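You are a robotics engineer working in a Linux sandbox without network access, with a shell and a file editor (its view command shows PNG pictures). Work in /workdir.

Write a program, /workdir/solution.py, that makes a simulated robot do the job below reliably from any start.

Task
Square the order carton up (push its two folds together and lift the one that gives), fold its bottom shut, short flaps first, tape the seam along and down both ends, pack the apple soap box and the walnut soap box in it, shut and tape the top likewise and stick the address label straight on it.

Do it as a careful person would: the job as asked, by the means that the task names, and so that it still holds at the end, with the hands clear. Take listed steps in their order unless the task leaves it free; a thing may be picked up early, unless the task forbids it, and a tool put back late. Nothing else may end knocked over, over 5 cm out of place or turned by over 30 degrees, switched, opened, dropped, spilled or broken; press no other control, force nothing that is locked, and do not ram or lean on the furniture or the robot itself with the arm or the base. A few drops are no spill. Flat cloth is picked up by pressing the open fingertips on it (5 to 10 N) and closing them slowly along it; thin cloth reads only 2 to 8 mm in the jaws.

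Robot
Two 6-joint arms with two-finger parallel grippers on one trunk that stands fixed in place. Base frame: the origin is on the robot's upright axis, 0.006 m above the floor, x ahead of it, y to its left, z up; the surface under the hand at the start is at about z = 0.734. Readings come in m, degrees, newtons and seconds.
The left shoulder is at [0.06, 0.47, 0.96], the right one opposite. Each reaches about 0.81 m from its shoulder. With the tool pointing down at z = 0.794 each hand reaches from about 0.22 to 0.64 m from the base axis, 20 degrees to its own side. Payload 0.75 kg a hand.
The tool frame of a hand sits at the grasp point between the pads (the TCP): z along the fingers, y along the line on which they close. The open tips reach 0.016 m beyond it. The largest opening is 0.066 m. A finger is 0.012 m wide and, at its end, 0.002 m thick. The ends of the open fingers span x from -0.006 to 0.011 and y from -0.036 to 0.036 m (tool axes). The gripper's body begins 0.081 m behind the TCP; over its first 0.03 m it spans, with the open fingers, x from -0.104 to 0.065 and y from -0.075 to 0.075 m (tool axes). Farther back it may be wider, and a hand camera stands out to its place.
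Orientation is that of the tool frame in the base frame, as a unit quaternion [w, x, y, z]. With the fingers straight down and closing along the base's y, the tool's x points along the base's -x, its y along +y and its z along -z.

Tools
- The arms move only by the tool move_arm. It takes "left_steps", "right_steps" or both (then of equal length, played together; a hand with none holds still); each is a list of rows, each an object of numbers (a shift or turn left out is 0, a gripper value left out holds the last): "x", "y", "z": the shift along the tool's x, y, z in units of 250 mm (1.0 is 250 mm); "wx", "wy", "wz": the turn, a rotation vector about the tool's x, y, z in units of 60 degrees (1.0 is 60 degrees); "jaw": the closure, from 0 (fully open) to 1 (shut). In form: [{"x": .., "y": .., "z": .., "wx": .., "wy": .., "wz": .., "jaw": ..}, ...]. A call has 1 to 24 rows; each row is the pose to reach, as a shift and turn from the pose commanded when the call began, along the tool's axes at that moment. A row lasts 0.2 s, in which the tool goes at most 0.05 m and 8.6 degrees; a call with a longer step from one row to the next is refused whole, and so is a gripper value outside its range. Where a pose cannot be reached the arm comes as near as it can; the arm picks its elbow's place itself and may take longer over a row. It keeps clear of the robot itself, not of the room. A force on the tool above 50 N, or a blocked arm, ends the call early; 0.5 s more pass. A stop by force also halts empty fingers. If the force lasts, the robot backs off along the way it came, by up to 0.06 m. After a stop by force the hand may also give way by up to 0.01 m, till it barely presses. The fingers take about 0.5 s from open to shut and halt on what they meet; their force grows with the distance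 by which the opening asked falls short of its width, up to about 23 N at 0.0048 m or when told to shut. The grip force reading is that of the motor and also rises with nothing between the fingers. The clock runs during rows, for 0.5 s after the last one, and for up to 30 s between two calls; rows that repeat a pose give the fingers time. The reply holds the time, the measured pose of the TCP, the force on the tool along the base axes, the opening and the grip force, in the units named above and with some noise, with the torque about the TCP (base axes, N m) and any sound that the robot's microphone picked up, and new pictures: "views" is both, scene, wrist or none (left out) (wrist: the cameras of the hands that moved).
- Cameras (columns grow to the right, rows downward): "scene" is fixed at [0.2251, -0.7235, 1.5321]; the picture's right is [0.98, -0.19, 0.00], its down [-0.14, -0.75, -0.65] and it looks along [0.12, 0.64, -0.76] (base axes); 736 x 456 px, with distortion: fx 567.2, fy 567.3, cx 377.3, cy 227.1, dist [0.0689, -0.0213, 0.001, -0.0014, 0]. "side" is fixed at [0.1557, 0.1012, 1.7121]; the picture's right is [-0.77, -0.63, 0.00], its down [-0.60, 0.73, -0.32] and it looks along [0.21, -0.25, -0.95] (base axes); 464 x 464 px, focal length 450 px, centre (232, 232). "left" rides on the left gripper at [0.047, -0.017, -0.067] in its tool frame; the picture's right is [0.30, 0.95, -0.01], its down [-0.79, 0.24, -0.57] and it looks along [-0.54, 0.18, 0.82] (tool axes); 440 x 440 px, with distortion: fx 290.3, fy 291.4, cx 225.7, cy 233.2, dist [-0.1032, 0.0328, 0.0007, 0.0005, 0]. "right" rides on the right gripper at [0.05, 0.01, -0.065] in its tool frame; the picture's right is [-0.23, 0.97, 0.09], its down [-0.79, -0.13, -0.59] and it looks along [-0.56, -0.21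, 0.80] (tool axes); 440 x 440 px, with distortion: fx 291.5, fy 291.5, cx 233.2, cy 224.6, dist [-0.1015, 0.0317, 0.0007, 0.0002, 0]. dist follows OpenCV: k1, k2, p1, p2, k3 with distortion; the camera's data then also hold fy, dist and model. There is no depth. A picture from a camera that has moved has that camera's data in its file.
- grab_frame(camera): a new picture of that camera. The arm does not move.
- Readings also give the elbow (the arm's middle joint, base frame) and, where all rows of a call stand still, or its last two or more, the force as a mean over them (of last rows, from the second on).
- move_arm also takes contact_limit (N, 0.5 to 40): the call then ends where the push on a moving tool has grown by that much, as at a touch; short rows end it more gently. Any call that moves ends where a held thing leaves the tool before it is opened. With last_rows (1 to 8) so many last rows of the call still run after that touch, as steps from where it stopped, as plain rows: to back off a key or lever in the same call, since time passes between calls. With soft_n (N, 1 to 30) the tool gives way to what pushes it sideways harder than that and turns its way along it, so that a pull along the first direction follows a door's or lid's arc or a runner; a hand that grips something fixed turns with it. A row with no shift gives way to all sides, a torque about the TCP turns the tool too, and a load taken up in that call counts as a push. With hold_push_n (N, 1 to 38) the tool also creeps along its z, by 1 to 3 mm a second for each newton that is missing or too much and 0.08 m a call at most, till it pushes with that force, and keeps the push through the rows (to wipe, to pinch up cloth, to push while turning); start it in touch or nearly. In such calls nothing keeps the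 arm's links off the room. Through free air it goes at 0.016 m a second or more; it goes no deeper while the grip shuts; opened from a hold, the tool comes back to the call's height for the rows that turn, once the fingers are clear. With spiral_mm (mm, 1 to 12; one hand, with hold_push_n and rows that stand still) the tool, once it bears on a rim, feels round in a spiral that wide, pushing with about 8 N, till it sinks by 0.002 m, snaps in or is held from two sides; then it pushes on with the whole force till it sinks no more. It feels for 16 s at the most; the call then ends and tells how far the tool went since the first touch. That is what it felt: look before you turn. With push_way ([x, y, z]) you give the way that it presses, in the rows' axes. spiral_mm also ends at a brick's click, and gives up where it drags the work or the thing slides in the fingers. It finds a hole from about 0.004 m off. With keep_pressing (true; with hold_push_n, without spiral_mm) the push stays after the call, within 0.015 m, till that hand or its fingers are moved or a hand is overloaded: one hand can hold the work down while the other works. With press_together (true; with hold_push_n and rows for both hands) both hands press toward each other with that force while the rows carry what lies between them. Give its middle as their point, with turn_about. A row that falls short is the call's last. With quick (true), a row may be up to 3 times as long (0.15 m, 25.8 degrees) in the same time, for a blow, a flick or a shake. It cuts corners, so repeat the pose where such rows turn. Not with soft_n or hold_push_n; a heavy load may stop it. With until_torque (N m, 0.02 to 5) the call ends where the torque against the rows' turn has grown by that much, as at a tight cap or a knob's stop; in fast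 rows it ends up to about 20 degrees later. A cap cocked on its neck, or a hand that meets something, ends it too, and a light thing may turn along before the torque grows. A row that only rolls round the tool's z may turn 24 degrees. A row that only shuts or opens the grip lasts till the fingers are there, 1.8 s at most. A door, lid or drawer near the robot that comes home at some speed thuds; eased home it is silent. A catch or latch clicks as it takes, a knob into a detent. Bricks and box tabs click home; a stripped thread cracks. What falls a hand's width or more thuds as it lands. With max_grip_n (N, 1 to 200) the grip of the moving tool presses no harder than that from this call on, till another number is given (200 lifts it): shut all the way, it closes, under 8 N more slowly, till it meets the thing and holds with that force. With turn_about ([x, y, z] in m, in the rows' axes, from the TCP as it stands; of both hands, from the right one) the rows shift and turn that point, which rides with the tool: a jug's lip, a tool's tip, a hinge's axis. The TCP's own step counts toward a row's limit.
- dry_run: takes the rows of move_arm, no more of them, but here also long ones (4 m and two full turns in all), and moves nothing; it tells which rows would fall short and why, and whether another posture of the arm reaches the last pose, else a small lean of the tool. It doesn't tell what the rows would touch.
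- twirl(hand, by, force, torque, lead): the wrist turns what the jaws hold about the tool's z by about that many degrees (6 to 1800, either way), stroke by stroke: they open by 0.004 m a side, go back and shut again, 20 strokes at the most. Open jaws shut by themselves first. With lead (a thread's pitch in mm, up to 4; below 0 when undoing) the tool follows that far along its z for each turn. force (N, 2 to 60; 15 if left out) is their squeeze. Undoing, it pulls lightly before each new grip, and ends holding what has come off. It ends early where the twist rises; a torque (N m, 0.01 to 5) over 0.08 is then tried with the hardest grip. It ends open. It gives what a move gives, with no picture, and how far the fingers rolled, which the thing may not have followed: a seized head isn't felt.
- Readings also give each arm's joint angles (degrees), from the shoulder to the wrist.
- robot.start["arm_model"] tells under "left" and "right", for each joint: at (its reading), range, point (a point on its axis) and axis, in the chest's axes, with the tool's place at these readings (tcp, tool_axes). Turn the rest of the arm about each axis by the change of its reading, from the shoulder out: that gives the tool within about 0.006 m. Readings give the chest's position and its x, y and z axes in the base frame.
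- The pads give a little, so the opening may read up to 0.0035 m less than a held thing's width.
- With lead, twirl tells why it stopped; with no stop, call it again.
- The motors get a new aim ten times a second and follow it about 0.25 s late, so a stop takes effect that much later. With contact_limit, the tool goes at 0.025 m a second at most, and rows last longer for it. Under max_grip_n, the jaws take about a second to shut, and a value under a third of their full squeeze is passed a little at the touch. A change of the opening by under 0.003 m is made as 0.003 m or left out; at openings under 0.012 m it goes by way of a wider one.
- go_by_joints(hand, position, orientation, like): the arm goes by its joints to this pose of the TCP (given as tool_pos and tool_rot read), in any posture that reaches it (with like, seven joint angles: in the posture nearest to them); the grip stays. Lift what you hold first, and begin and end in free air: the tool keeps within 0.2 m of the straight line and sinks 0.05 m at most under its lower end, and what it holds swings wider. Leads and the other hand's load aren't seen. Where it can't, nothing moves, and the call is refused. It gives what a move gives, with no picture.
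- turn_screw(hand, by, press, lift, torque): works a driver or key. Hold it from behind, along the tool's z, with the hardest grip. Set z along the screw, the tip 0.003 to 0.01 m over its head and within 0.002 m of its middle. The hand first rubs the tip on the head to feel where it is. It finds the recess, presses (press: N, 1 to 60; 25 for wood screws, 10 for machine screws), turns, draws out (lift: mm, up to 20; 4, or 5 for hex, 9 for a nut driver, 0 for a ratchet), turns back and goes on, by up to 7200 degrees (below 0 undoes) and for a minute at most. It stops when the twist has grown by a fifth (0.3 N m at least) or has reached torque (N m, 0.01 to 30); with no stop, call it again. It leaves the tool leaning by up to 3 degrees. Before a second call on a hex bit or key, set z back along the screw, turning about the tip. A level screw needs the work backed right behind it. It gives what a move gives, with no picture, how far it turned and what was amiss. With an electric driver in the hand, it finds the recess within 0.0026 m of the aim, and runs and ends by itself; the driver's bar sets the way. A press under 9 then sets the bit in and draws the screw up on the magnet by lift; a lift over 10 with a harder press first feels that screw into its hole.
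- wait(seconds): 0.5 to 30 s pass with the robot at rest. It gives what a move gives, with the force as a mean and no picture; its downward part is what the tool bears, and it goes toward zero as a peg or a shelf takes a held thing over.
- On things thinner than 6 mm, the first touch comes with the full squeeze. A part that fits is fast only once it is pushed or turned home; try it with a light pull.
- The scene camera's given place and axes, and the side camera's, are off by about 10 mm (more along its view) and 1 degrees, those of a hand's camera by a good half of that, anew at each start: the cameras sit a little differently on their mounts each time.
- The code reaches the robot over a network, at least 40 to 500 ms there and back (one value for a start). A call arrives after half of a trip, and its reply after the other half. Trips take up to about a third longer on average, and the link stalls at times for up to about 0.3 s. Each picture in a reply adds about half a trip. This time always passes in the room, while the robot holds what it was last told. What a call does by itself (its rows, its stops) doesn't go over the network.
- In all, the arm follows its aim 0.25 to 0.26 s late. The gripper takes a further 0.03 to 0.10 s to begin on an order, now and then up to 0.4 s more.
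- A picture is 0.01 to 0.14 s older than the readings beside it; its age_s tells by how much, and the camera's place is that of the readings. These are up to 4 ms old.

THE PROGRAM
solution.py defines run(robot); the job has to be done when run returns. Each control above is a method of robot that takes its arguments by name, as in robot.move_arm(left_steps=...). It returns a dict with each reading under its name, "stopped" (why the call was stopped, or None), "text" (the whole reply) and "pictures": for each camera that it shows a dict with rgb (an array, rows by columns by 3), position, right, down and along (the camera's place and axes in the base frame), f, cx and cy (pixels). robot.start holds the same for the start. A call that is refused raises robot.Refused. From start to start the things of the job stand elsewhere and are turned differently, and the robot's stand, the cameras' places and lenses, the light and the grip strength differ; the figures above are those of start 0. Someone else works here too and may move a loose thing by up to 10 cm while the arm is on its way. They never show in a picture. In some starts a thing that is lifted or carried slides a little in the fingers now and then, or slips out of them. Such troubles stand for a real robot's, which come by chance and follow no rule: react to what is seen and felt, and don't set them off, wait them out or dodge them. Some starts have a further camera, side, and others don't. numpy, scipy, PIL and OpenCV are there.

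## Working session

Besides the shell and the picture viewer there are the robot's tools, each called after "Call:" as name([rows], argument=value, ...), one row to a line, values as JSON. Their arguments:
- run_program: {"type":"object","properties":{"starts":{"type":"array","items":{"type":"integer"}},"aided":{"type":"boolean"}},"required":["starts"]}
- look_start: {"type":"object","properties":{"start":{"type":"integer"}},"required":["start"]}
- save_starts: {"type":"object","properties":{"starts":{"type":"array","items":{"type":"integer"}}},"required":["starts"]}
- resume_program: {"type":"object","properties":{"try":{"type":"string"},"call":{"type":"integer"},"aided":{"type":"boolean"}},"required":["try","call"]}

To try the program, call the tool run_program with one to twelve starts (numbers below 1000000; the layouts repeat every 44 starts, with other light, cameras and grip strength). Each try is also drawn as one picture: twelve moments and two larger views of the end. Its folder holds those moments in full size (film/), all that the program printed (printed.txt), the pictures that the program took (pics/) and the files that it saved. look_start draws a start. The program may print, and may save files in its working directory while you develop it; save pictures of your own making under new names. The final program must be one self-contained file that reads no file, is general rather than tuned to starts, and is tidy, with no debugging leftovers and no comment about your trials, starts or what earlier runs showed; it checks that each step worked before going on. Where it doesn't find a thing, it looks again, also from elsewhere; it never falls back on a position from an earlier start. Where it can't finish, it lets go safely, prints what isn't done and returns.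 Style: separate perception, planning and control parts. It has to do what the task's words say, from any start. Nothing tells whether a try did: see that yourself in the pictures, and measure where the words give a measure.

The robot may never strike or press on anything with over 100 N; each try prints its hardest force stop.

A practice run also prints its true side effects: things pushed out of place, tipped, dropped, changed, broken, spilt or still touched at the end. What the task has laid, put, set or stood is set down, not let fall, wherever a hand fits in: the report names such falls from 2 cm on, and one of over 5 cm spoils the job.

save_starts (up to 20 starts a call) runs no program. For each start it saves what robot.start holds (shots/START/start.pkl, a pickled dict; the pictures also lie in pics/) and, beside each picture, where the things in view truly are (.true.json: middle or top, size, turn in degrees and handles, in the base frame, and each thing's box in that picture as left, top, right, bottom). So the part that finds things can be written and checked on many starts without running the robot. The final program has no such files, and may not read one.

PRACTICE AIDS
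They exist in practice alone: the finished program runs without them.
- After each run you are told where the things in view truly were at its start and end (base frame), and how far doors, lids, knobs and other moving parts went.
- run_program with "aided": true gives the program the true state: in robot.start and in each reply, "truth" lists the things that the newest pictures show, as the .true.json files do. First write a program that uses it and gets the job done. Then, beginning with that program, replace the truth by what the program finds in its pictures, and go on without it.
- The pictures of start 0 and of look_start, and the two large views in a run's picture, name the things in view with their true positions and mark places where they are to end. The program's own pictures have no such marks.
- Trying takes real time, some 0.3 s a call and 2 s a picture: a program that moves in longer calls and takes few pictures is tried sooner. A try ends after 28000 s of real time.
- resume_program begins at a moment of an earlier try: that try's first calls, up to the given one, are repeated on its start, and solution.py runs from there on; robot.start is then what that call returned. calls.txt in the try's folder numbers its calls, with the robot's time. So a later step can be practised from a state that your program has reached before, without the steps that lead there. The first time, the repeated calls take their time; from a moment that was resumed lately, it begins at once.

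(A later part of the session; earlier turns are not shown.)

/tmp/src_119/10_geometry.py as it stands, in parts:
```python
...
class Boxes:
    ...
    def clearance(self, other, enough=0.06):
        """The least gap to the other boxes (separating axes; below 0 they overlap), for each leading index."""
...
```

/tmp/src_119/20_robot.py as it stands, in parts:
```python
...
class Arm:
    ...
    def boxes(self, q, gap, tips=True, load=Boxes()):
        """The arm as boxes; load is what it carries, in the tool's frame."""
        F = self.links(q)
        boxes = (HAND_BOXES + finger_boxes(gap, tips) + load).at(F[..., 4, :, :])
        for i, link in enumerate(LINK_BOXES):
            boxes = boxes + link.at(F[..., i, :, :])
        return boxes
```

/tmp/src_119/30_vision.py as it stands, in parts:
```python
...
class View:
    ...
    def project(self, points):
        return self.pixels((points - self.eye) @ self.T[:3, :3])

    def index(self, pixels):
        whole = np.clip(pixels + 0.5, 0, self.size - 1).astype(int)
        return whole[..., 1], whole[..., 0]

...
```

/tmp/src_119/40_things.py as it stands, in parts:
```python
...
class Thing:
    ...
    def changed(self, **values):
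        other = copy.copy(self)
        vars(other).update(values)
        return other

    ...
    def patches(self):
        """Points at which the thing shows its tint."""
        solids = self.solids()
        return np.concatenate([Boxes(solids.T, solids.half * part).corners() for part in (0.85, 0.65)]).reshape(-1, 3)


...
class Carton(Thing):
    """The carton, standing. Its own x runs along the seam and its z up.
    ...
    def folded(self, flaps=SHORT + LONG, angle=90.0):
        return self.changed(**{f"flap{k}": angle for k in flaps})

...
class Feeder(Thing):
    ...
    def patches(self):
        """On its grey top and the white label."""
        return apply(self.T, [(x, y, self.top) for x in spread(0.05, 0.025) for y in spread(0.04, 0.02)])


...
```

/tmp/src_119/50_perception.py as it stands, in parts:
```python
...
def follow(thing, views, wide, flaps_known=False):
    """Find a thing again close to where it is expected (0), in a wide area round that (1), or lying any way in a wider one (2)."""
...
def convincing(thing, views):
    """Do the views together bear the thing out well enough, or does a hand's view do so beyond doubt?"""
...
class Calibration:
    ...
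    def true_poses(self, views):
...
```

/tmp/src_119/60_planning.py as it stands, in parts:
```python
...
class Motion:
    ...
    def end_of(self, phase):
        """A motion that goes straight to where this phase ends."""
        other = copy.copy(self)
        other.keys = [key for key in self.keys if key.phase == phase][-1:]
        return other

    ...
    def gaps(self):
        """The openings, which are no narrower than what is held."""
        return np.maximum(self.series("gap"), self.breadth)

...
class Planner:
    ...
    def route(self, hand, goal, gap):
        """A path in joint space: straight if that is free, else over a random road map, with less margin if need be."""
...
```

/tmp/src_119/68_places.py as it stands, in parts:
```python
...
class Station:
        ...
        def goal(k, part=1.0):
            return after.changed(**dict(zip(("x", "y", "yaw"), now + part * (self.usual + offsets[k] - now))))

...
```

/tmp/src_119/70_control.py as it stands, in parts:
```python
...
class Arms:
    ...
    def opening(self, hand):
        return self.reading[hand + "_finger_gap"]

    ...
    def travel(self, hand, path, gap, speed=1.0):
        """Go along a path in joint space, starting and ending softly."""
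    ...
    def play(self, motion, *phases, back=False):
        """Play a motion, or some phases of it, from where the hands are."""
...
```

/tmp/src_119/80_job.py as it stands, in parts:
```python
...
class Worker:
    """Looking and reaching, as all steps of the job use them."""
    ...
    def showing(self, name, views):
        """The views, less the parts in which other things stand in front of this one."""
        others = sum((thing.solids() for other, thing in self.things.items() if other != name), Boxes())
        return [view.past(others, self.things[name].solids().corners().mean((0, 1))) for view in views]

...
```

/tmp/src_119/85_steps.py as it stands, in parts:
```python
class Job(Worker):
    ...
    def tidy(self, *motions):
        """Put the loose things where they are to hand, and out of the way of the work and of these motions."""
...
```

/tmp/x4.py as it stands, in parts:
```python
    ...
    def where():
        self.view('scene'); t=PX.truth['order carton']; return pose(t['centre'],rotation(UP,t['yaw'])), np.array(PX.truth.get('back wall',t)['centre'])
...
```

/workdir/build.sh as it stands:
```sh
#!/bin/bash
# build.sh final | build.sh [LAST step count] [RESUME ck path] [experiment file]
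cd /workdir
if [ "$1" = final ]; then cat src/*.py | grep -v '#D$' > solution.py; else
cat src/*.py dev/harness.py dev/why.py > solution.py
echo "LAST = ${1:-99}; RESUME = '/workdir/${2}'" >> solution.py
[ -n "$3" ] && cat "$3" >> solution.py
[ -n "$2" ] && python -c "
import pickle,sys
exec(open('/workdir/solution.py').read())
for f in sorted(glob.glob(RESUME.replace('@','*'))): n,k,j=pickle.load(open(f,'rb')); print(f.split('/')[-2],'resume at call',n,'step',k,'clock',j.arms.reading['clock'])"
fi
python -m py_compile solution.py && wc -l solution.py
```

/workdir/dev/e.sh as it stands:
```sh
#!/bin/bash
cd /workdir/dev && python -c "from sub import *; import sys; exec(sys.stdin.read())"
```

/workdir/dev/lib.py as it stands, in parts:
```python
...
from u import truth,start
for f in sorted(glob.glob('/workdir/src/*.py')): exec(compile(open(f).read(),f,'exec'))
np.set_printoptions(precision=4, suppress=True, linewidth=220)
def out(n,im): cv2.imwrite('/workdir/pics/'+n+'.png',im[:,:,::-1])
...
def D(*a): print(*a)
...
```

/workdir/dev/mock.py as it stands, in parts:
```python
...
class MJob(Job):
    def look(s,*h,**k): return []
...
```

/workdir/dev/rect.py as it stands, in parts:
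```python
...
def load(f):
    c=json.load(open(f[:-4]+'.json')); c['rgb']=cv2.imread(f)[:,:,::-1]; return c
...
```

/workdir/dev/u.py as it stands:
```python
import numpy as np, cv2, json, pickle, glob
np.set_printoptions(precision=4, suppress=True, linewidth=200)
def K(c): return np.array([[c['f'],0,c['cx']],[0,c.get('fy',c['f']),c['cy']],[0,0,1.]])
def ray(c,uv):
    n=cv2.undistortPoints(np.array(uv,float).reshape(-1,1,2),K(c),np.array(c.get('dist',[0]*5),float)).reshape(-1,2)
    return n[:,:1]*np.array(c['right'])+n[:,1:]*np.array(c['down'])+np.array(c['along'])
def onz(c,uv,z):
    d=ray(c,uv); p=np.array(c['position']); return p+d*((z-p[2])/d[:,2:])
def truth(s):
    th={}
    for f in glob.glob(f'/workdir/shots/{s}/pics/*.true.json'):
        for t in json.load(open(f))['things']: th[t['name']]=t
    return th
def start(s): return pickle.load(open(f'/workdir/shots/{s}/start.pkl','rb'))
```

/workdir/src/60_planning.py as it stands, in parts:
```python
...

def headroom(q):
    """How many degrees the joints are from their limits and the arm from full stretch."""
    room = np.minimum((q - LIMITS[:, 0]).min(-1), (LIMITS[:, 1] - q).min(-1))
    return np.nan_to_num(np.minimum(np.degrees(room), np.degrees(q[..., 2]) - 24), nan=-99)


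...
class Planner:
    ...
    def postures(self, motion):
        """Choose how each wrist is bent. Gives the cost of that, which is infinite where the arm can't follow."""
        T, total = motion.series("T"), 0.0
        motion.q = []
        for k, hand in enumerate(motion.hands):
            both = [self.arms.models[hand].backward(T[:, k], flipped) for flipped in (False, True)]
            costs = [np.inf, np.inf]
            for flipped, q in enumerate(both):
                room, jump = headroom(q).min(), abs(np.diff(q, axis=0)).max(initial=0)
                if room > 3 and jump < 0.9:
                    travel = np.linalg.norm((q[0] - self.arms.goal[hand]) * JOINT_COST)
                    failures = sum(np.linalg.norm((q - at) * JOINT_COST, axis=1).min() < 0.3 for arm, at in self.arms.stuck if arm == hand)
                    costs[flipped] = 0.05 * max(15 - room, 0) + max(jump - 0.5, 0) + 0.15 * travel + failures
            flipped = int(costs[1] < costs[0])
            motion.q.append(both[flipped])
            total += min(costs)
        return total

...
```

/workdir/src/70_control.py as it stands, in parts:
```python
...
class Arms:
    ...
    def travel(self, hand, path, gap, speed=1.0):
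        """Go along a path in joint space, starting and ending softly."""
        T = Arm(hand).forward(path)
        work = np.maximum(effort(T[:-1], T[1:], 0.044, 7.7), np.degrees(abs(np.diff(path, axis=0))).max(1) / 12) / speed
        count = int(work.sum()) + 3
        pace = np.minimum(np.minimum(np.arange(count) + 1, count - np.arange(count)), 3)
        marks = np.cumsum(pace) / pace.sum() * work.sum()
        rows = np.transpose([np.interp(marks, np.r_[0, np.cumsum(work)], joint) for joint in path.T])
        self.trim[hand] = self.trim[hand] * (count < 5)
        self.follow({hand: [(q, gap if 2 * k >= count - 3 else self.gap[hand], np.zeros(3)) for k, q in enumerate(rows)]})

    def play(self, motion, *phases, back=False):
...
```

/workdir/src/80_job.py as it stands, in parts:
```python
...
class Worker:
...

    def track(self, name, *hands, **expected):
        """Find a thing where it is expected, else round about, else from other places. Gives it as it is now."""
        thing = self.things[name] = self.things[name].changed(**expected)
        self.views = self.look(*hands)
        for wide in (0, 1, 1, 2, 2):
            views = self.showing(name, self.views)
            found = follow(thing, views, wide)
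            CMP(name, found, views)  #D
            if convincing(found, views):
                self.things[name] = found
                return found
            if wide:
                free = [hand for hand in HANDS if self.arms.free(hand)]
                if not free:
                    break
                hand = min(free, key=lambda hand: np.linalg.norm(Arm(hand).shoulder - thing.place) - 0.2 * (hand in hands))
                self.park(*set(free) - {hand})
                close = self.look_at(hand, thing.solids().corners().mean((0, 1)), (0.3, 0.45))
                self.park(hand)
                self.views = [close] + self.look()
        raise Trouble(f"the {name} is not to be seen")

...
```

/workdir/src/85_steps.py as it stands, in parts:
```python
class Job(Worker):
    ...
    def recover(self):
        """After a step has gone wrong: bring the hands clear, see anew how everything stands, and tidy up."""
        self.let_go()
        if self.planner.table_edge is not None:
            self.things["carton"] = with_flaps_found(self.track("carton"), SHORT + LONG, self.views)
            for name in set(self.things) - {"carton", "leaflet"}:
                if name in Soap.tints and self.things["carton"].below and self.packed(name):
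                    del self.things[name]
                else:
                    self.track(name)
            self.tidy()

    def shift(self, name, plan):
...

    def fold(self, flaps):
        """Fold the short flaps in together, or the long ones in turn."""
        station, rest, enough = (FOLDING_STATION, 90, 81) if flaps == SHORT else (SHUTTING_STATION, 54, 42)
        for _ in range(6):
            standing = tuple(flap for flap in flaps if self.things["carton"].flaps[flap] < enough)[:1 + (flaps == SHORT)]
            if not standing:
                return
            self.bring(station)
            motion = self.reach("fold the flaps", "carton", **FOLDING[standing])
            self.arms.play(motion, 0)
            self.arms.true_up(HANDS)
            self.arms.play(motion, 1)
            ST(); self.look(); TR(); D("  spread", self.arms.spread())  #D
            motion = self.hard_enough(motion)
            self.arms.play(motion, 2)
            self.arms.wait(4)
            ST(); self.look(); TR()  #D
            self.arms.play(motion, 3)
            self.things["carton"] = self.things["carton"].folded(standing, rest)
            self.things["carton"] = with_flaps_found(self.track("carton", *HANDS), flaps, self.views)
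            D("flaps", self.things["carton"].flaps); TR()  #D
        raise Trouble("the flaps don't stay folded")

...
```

```bash
cd /workdir && dev/e.sh <<'EOF'
sub(30,'''as far as known."""

    def __init__(self, name, picture''','''as far as known."""

    cast = 0.0  # how this camera's hues differ from those of the others

    def __init__(self, name, picture''')
sub(30,'''    @property
    def eye(self):''','''    @property
    def hues(self):
        """For each pixel log(green / red), log(blue / green) and log(green)."""
        red, green, blue = np.log(cv2.GaussianBlur(self.rgb.astype(np.float32), (0, 0), 1) + 15).transpose(2, 0, 1)
        return np.stack([green - red, blue - green, green], -1)

    @property
    def eye(self):''')
cut(30,'''        """How well the colour at each point fits''','''        at = self.index(self.project(points))
        return self._tints''','''        """How well the colour at each point fits the tint (a range for each hue), from 0 to 1, and whether it is in sight."""
        if tint not in self._tints:
            ranges = (np.transpose(tint) + self.cast).T.tolist()
            beyond = [np.maximum(low - hue, hue - high) for hue, (low, high) in zip(self.hues.transpose(2, 0, 1), ranges)]
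            self._tints[tint] = np.clip(0.8 - np.max(beyond, 0) / 0.12, 0, 1).astype(np.float16)
''')
sub(40,'''    @property
    def flaps(self):''','''    def erect(self):
        """The carton standing here, square and with all flaps open."""
        return Carton(self.x, self.y, self.yaw, self.table).changed(tint=self.tint)

    @property
    def flaps(self):''')
sub(40,'"apple": ((-0.07, 0.35), (-1.0, -0.3), (3.9, 9)), "walnut": ((-0.42, -0.14), (0.17, 0.6), (3.5, 9))','"apple": ((-0.07, 0.35), (-1.0, -0.3), (3.9, 9)), "walnut": ((-0.44, -0.14), (0.15, 0.6), (3.5, 9))')
sub(40,'tint = (-0.16, 0.12), (-0.12, 0.16), (0, 9)','tint = (-0.19, 0.11), (-0.14, 0.16), (0, 9)')
sub(50,'''each arm's base and joint zeros, and how each camera sits."""''','''each arm's base and joint zeros, how each camera sits, and its colour cast."""''')
sub(50,'''        self.seats = dict.fromkeys(HANDS, np.eye(4))
''','''        self.seats, self.casts = dict.fromkeys(HANDS, np.eye(4)), {}
''')
sub(50,'''        view.T = self.true_poses([view])[0]
''','''        vars(self).setdefault("casts", {})  #D
        view.T, view.cast = self.true_poses([view])[0], self.casts.get(view.name, 0.0)
''')
sub(50,'''    def rough(self, carton, views, span):''','''    def balance(self, carton, views):
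        """Even out the cameras' colour casts on the card. Gives the carton with the tint that it then shows."""
        seen = {name: [] for name in self.cameras}
        for view in views:
            at = view.index(view.project(carton.patches()))
            seen[view.name].extend(view.hues[at][view.clear[at]])
        shown = {name: np.median(hues, 0) for name, hues in seen.items() if len(hues) > 20}
        card = np.mean(list(shown.values()), 0)
        self.casts = {name: hues - card for name, hues in shown.items()}
        D("casts", card, self.casts)  #D
        return carton.changed(tint=tuple(zip(card - (0.16, 0.25, 1.3), card + (0.12, 0.14, 9))))

    def rough(self, carton, views, span):''')
sub(68,'return Carton(carton.x, carton.y, carton.yaw, carton.table).changed(below','return carton.erect().changed(below')
sub(85,'Carton(0, 0, 0, carton.table), STANDING_UP','carton.erect(), STANDING_UP')
sub(80,'''                self.things["carton"] = carton
                return views''','''                self.things["carton"] = self.calibration.balance(carton, views)
                return views''')
# routes
cut(60,'''    def route(self, hand, goal, gap):''','''            along = np.clip(self.random''','''    def route(self, hand, goal, gaps):
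        """A path in joint space, and the room along it; halfway, the jaws go from the first opening to the second.

        It is straight if that is free, or else leads over a random road map, with less margin if need be. From a narrow
        place at either end it has to gain room at a steady rate.
        """
        model, obstacles = self.arms.models[hand], self.obstacles([hand])
        ends = np.array([self.arms.goal[hand], goal])

        def away(q):
            return np.linalg.norm((q[:, None] - ends) * JOINT_COST, axis=2)

        def room(q):
            gap = np.where(away(q).min(1) < 0.25, gaps[away(q).argmin(1)], gaps.max())
            return model.boxes(q, gap, load=self.arms.load[hand]).clearance(obstacles)

        def free(q):
            return room(q) >= np.minimum(margin, (room_at_ends - 0.003 + gain * away(q)).min(1))

        room_at_ends = room(ends)
        for count, margin, gain in ((0, 0.035, 0.07), (200, 0.035, 0.07), (500, 0.025, 0.04), (800, 0.015, 0.015)):
''')
sub(60,'''            if path is not None:
                return path
''','''            if path is not None:
                return path, room(path)
''')
sub(80,'''            path = self.planner.route(hand, q, max(gap, self.arms.gap[hand]))
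            self.arms.travel(hand, path, gap, 0.6 if len(self.arms.load[hand].half) else 1.0)
''','''            laden = len(self.arms.load[hand].half) > 0
            path, room = self.planner.route(hand, q, np.maximum((self.arms.gap[hand], gap), laden * self.arms.opening(hand)))
            self.arms.travel(hand, path, gap, np.clip((room[1:] + room[:-1]) / 0.06, 0.4, 0.6 if laden else 1.0))
''')
sub(70,'''    def travel(self, hand, path, gap, speed=1.0):
        """Go along a path in joint space, starting and ending softly."""''','''    def travel(self, hand, path, gap, speeds):
        """Go along a path in joint space, each stretch at its share of the full speed, starting and ending softly."""''')
sub(70,'.max(1) / 12) / speed\n','.max(1) / 12) / speeds\n')
EOF
grep -n "def clearance" -A22 src/10_geometry.py; cat dev/mock_more.py; cat dev/mockmove.py
```

```text
160:    def clearance(self, other, enough=0.06):
161-        """The least gap to the other boxes (separating axes; below 0 they overlap), for each leading index."""
162-        lead = np.broadcast_shapes(self.T.shape[:-3], other.T.shape[:-3])
163-        least = np.full(int(np.prod(lead)), enough)
164-        if not len(self.half) or not len(other.half):
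165-            return least.reshape(lead)
166-        A, B = (np.broadcast_to(b.T, lead + b.T.shape[-3:]).reshape((-1,) + b.T.shape[-3:]) for b in (self, other))
167-        offset = (A[:, None, :, :3, 3] - B[:, :, None, :3, 3]) @ B[:, :, :3, :3]
168-        rough = np.linalg.norm(np.maximum(abs(offset) - other.half[:, None], 0), axis=-1) - np.linalg.norm(self.half, axis=1)
169-        k, j, i = np.nonzero(rough < enough)
170-        t, a, b = offset[k, j, i], other.half[j], self.half[i]
171-        R = np.swapaxes(B[k, j, :3, :3], 1, 2) @ A[k, i, :3, :3]
172-        S, n1, n2 = abs(R), [1, 2, 0], [2, 0, 1]
173-        faces_a = abs(t) - a - (S * b[:, None]).sum(2)
174-        faces_b = abs((t[:, :, None] * R).sum(1)) - b - (S * a[:, :, None]).sum(1)
175-        edges = (abs(t[:, n2, None] * R[:, n1] - t[:, n1, None] * R[:, n2]) - a[:, n1, None] * S[:, n2] - a[:, n2, None] * S[:, n1]
176-                 - b[:, None, n1] * S[:, :, n2] - b[:, None, n2] * S[:, :, n1] - 1e-5) / np.sqrt(np.maximum(1 - R * R, 1e-10))
177-        np.minimum.at(least, k, np.hstack([faces_a, faces_b, edges.reshape(-1, 9)]).max(1))
178-        return least.reshape(lead)
Arms.pose=Arms.target
def _grip(s,hand,force=200):
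    s.follow({hand: [(s.goal[hand], 0.0, s.force[hand])] * 6}); return .022 if force==200 and hand=='right' else .053 if force<20 else .001
MJob.holds=lambda *a:True
MJob.notice_changes=lambda s:False
lib.with_flaps_found=lambda c,f,v:c
lib.follow=lambda t,v,wide:t
MJob.measure_gun=lambda s:s.look_at("left", apply(s.held.changed(tool=s.arms.pose("right")).T, Gun.roll), (0.25,0.34),0.15, unit(-seam_of(s.things["carton"])[1] - 0.75 * s.held.changed(tool=s.arms.pose("right")).T[:3, 2] - 0.7 * UP))
MJob.views=[]
lib.STEP=[0]
def _packed(s,name): s.look_at("left", s.things["carton"].place, (0.3, 0.36), 0.04); return True
MJob.packed=_packed
def _ml(s,bend):
    T = s.arms.load["left"].at(s.arms.pose("left")).T[0]; s.look_at("right", T[:3, 3], (0.2, 0.3), 0.15, unit(-T[:3, 2] - UP))
MJob.measure_label=_ml
lib.convincing=lambda *a:True
def _ta(s,name,motion,**e):
    t=Job.track_after(s,name,motion,**e); r=np.random.default_rng(s.s+int(os.environ.get('R',0))*100+int(s.robot.d['clock']))
    if motion.make is squaring: t=t.moved(r.uniform(.02,.075)*t.T[:3,0],r.normal(-1,1)).changed(corner=86)
    else: t=t.moved(r.normal(0,.003,2),r.normal(0,1))
    s.things[name]=t; return t
MJob.track_after=_ta
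lib.shows_tape=lambda *a:True
if os.environ.get('N'):
    _rng=np.random.default_rng(int(os.environ['N']))
    def _track(s,name,*h,**e):
        t=s.things[name].changed(**e); old=getattr(t,'noise',{}); new={}
        if type(t) is Carton:
            new=dict(x=_rng.normal(0,.003),y=_rng.normal(0,.003),yaw=_rng.normal(0,1),table=_rng.normal(0,.0005))
            if not t.strips: new.update({f'flap{k}':_rng.normal(0,2.) for k in range(4)})
            if not t.strips and not t.below: new['corner']=_rng.normal(-2,1.5)
        s.things[name]=t.changed(noise=new,**{k:getattr(t,k)+v-old.get(k,0)*(k not in 'xyaw') for k,v in new.items()}); return s.things[name]
    MJob.track=_track
# a soap displaced at random; can it be tidied?  mockmove.py STATE REPS [cases s.r]
from mock import *
def case(a):
    k,s,r=a; L=[]; lib.D=lambda *x:L.append(' '.join(map(str,x))); t0=time.time()
    j=pickle.load(open(f'/tmp/mock_{s}_{k}.pkl','rb')); R=np.random.default_rng(s*100+r); P=j.planner
    n=('apple','walnut')[r%2]
    for _ in range(999):
        t=j.things[n].moved(R.uniform(.05,.1)*heading(R.uniform(0,360)),R.normal(0,2))
        if t.solids().clearance(P.furniture([n]))>.004 and P.on_table(t.solids().corners())>0: break
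    j.things[n]=t; pickle.dump(j,open(f'/tmp/mv_{k}_{s}_{r}.pkl','wb')); moves=[]; sh=j.shift
    j.shift=lambda name,plan:(moves.append(plan.make.__name__[0]),sh(name,plan))
    try: j.tidy(); bad=L[-1] if L[-1]!='astray []' else ''
    except Trouble as e: bad=str(e)
    pickle.dump(dict(j.things),open(f'/tmp/mve_{k}_{s}_{r}.pkl','wb'))
    return s,r,''.join(moves),bad,time.time()-t0
if __name__=='__main__':
    k,reps=map(int,sys.argv[1:3]); C=[(k,*map(int,c.split('.'))) for c in sys.argv[3:]] or [(k,s,r) for s in range(40) for r in range(reps)]
    O=Pool(2).map(case,C,1); import collections
    print(collections.Counter(o[2] for o in O),'time',np.mean([o[4] for o in O]),max(o[4] for o in O))
    B=[o for o in O if o[3]]; print(len(B),'of',len(O),'bad:',' '.join('%d.%d'%o[:2] for o in B)); print(collections.Counter(o[3] for o in B))
```

```bash
cd /workdir && dev/e.sh <<'EOF'
sub(70,'''        self.follow({hand: [(q, gap if 2 * k >= count - 3 else self.gap[hand], np.zeros(3)) for k, q in enumerate(rows)]})
''','''        gaps = np.where(joint_distance(rows, path[-1]) <= joint_distance(rows, path[0]) + 0.01, gap, self.gap[hand])
        self.follow({hand: [(q, opening, np.zeros(3)) for q, opening in zip(rows, gaps)]})
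''')
sub(60,'''def headroom(q):''','''def joint_distance(q, other):
    return np.linalg.norm((q - other) * JOINT_COST, axis=-1)


def headroom(q):''')
sub(60,'''        def away(q):
            return np.linalg.norm((q[:, None] - ends) * JOINT_COST, axis=2)

        def room(q):
            gap = np.where(away(q).min(1) < 0.25, gaps[away(q).argmin(1)], gaps.max())
''','''        def room(q):
            away = joint_distance(q[:, None], ends)
            gap = np.where(away.min(1) < 0.25, gaps[away.argmin(1)], gaps.max())
''')
sub(60,'gain * away(q))','gain * joint_distance(q[:, None], ends))')
sub(60,'travel = np.linalg.norm((q[0] - self.arms.goal[hand]) * JOINT_COST)','travel = joint_distance(q[0], self.arms.goal[hand])')
sub(60,'np.linalg.norm((q - at) * JOINT_COST, axis=1).min() < 0.3','joint_distance(q, at).min() < 0.3')
# stuck tip
sub(80,'''    def track(self, name, *hands, **expected):
        """Find a thing where it is expected, else round about, else from other places. Gives it as it is now."""
''','''    def in_place(self, name, *hands):
        """Do the cameras, from where they are, show a thing about where it is expected?"""
        views = self.showing(name, self.look(*hands))
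        return convincing(follow(self.things[name], views, 0), views)

    def track(self, name, *hands, **expected):
        """Find a thing where it is expected, else round about, else from other places. Gives it as it is now."""
''')
sub(85,'''            self.things["carton"] = self.things["carton"].folded(standing, rest)
''','''            self.things["carton"] = self.things["carton"].folded(standing, rest)
            if standing == SHORT:
                self.come_loose(motion)
''')
sub(85,'''    def fold(self, flaps):''','''    def come_loose(self, motion):
        """A fingertip can catch in a flap and lift the carton; pressing that flap far in again levers it out."""
        for _ in range(2):
            if self.in_place("carton", *HANDS):
                return
            D("! come loose")  #D
            self.arms.play(motion, 3, back=True)
            self.arms.play(motion.end_of(2))
            self.arms.play(motion, 3)

    def fold(self, flaps):''')
sub(85,'''                else:
                    self.track(name)
            self.tidy()''','''                else:
                    with suppress(Trouble):  # it is looked for again when it is needed
                        self.track(name)
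            self.tidy()''')
EOF
cat >> dev/mock_more.py <<'EOF'
MJob.in_place=lambda *a:True
if os.environ.get('TRAV'):
    _go=Worker.go
    def _gogo(s,hand,q,gap=None):
        rec=[]; f=s.arms.follow; s.arms.follow=lambda t,**k:(rec.extend(t[hand]),f(t,**k)); q0,g0=s.arms.goal[hand],s.arms.gap[hand]; t0=time.time()
        try: _go(s,hand,q,gap)
        finally: del s.arms.follow
        if rec:
            Q=np.array([q0]+[r[0] for r in rec]); G=np.array([g0]+[r[1] for r in rec]); u=np.arange(0,len(Q)-.99,.25); I=lambda v:np.interp(u,np.arange(len(Q)),v)
            room=s.arms.models[hand].boxes(np.transpose([I(v) for v in Q.T]),I(G),load=s.arms.load[hand]).clearance(s.planner.obstacles([hand]))
            open(os.environ['TRAV'],'a').write('%f %f %f %d %f %d\n'%(room[0],room[-1],room.min(),len(rec),time.time()-t0,s.s))
    MJob.go=_gogo
EOF
sed -i "s#glob.glob('/workdir/src/\*.py')#glob.glob(os.environ.get('SRC','/workdir/src')+'/*.py')#" dev/lib.py
cd dev; rm -f /tmp/tr_*; time (G=xxx TRAV=/tmp/tr_new timeout 550 python mock.py 0 14 0 1 2 3 4 5 11 12 17 19 23 31)
```

```text
 0 959s cpu117 
 1 842s cpu48 
 2 855s cpu62 
 3 857s cpu61 
 4 893s cpu59 
 5 905s cpu69 
11 875s cpu55 
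12 927s cpu62 
17 865s cpu49 
19 880s cpu55 
23 895s cpu48 
31 904s cpu54 
real	6m35.666s
user	12m1.762s
sys	0m3.229s
```

```bash
cd /workdir/dev; time (G=xxx SRC=/tmp/src_119 TRAV=/tmp/tr_old timeout 550 python mock.py 0 14 0 1 2 3 4 5 11 12 17 19 23 31); cat > /tmp/trs.py <<'EOF'
import numpy as np,sys
for f in sys.argv[1:]:
    A=np.loadtxt(f); e=A[:,:2].min(1)
    print(f,len(A),'rows',A[:,3].sum(),'cpu',A[:,4].sum().round(),A[:,4].max().round(1),'ends<15mm',(e<.015).sum(),'ends<5',(e<.005).sum(),'min<15',(A[:,2]<.015).sum(),'min<4',(A[:,2]<.004).sum(),'dips',((A[:,2]<.01)&(A[:,2]<e-.004)).sum())
    print((A[A[:,2]<.004][:,[0,1,2]]*1e3).round().astype(int).tolist()[:40])
EOF
python /tmp/trs.py /tmp/tr_old /tmp/tr_new
```

```text
 0 949s cpu101 
 1 831s cpu43 
 2 848s cpu49 
 3 867s cpu51 
 4 892s cpu51 
 5 902s cpu55 
11 869s cpu43 
12 926s cpu56 
17 861s cpu46 
19 881s cpu49 
23 889s cpu43 
31 900s cpu51 
/tmp/tr_old 895 rows 16931.0 cpu 37.0 0.3 ends<15mm 92 ends<5 0 min<15 95 min<4 14 dips 27
[[7, 31, 3], [52, 11, 3], [7, 33, 4], [52, 11, 4], [7, 33, 4], [7, 33, 3], [7, 33, 2], [7, 31, 3], [7, 31, 3], [52, 11, 4], [7, 33, 3], [52, 11, 3], [7, 33, 4], [7, 33, 3]]
/tmp/tr_new 895 rows 17161.0 cpu 49.0 1.3 ends<15mm 91 ends<5 0 min<15 92 min<4 1 dips 1
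[[7, 31, 4]]
real	5m45.563s
user	10m30.393s
sys	0m2.089s
```

```bash
cd /workdir/dev; rm -f /tmp/tm_*; time (TRAV=/tmp/tm_new timeout 280 python mockmove.py 1 3); time (SRC=/tmp/src_119 TRAV=/tmp/tm_old timeout 280 python mockmove.py 1 3); python /tmp/trs.py /tmp/tm_old /tmp/tm_new
```

```text
Counter({'mm': 68, 'mmm': 36, 'm': 11, 'mmdm': 3, 'mdm': 2}) time 2.674575608968735 11.668647766113281
0 of 120 bad: 
Counter()
Counter({'mm': 68, 'mmm': 36, 'm': 11, 'mmdm': 3, 'mdm': 2}) time 2.6904559632142386 11.059573888778687
0 of 120 bad: 
Counter()
/tmp/tm_old 445 rows 6392.0 cpu 13.0 0.1 ends<15mm 7 ends<5 0 min<15 8 min<4 0 dips 0
[]
/tmp/tm_new 445 rows 6421.0 cpu 14.0 0.1 ends<15mm 7 ends<5 0 min<15 8 min<4 0 dips 0
[]
real	2m41.411s
user	5m15.477s
sys	0m1.611s

real	2m41.861s
user	5m18.291s
sys	0m0.799s
```

```bash
cd /workdir/dev; sed 's/t=j.things\[n\].moved(R.uniform(.05,.1)\*heading(R.uniform(0,360)),R.normal(0,2))/p=apply(j.things["feeder"].T,(R.uniform(-.08,.08),R.uniform(-.11,-.06),0)); t=j.things[n].changed(x=p[0],y=p[1],yaw=R.uniform(0,180))/' mockmove.py > mockmove2.py; rm -f /tmp/tm_*; C=$(python -c "print(' '.join('%d.%d'%(s,s%2) for s in range(40)))"); time (TRAV=/tmp/tm_new timeout 280 python mockmove2.py 1 1 $C); time (SRC=/tmp/src_119 TRAV=/tmp/tm_old timeout 280 python mockmove2.py 1 1 $C); python /tmp/trs.py /tmp/tm_old /tmp/tm_new
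```

```text
Counter({'mmm': 13, 'mm': 12, 'mpm': 9, 'mdm': 2, 'mmmm': 2, 'dm': 1, 'dmpm': 1}) time 5.55467409491539 26.27831268310547
1 of 40 bad: 21.1
Counter({"astray ['walnut']": 1})
Counter({'mmm': 13, 'mm': 12, 'mpm': 9, 'mdm': 2, 'mmmm': 2, 'dm': 1, 'dmpm': 1}) time 5.654311943054199 28.345144271850586
1 of 40 bad: 21.1
Counter({"astray ['walnut']": 1})
/tmp/tm_old 172 rows 2635.0 cpu 6.0 0.1 ends<15mm 26 ends<5 0 min<15 28 min<4 2 dips 3
[[7, 32, 3], [35, 6, -1]]
/tmp/tm_new 172 rows 2669.0 cpu 7.0 0.1 ends<15mm 26 ends<5 0 min<15 27 min<4 0 dips 0
[]
real	1m54.557s
user	3m39.272s
sys	0m0.585s

real	1m56.930s
user	3m43.336s
sys	0m0.410s
```

```bash
cd /workdir; ./build.sh
```

```text
2956 solution.py
```

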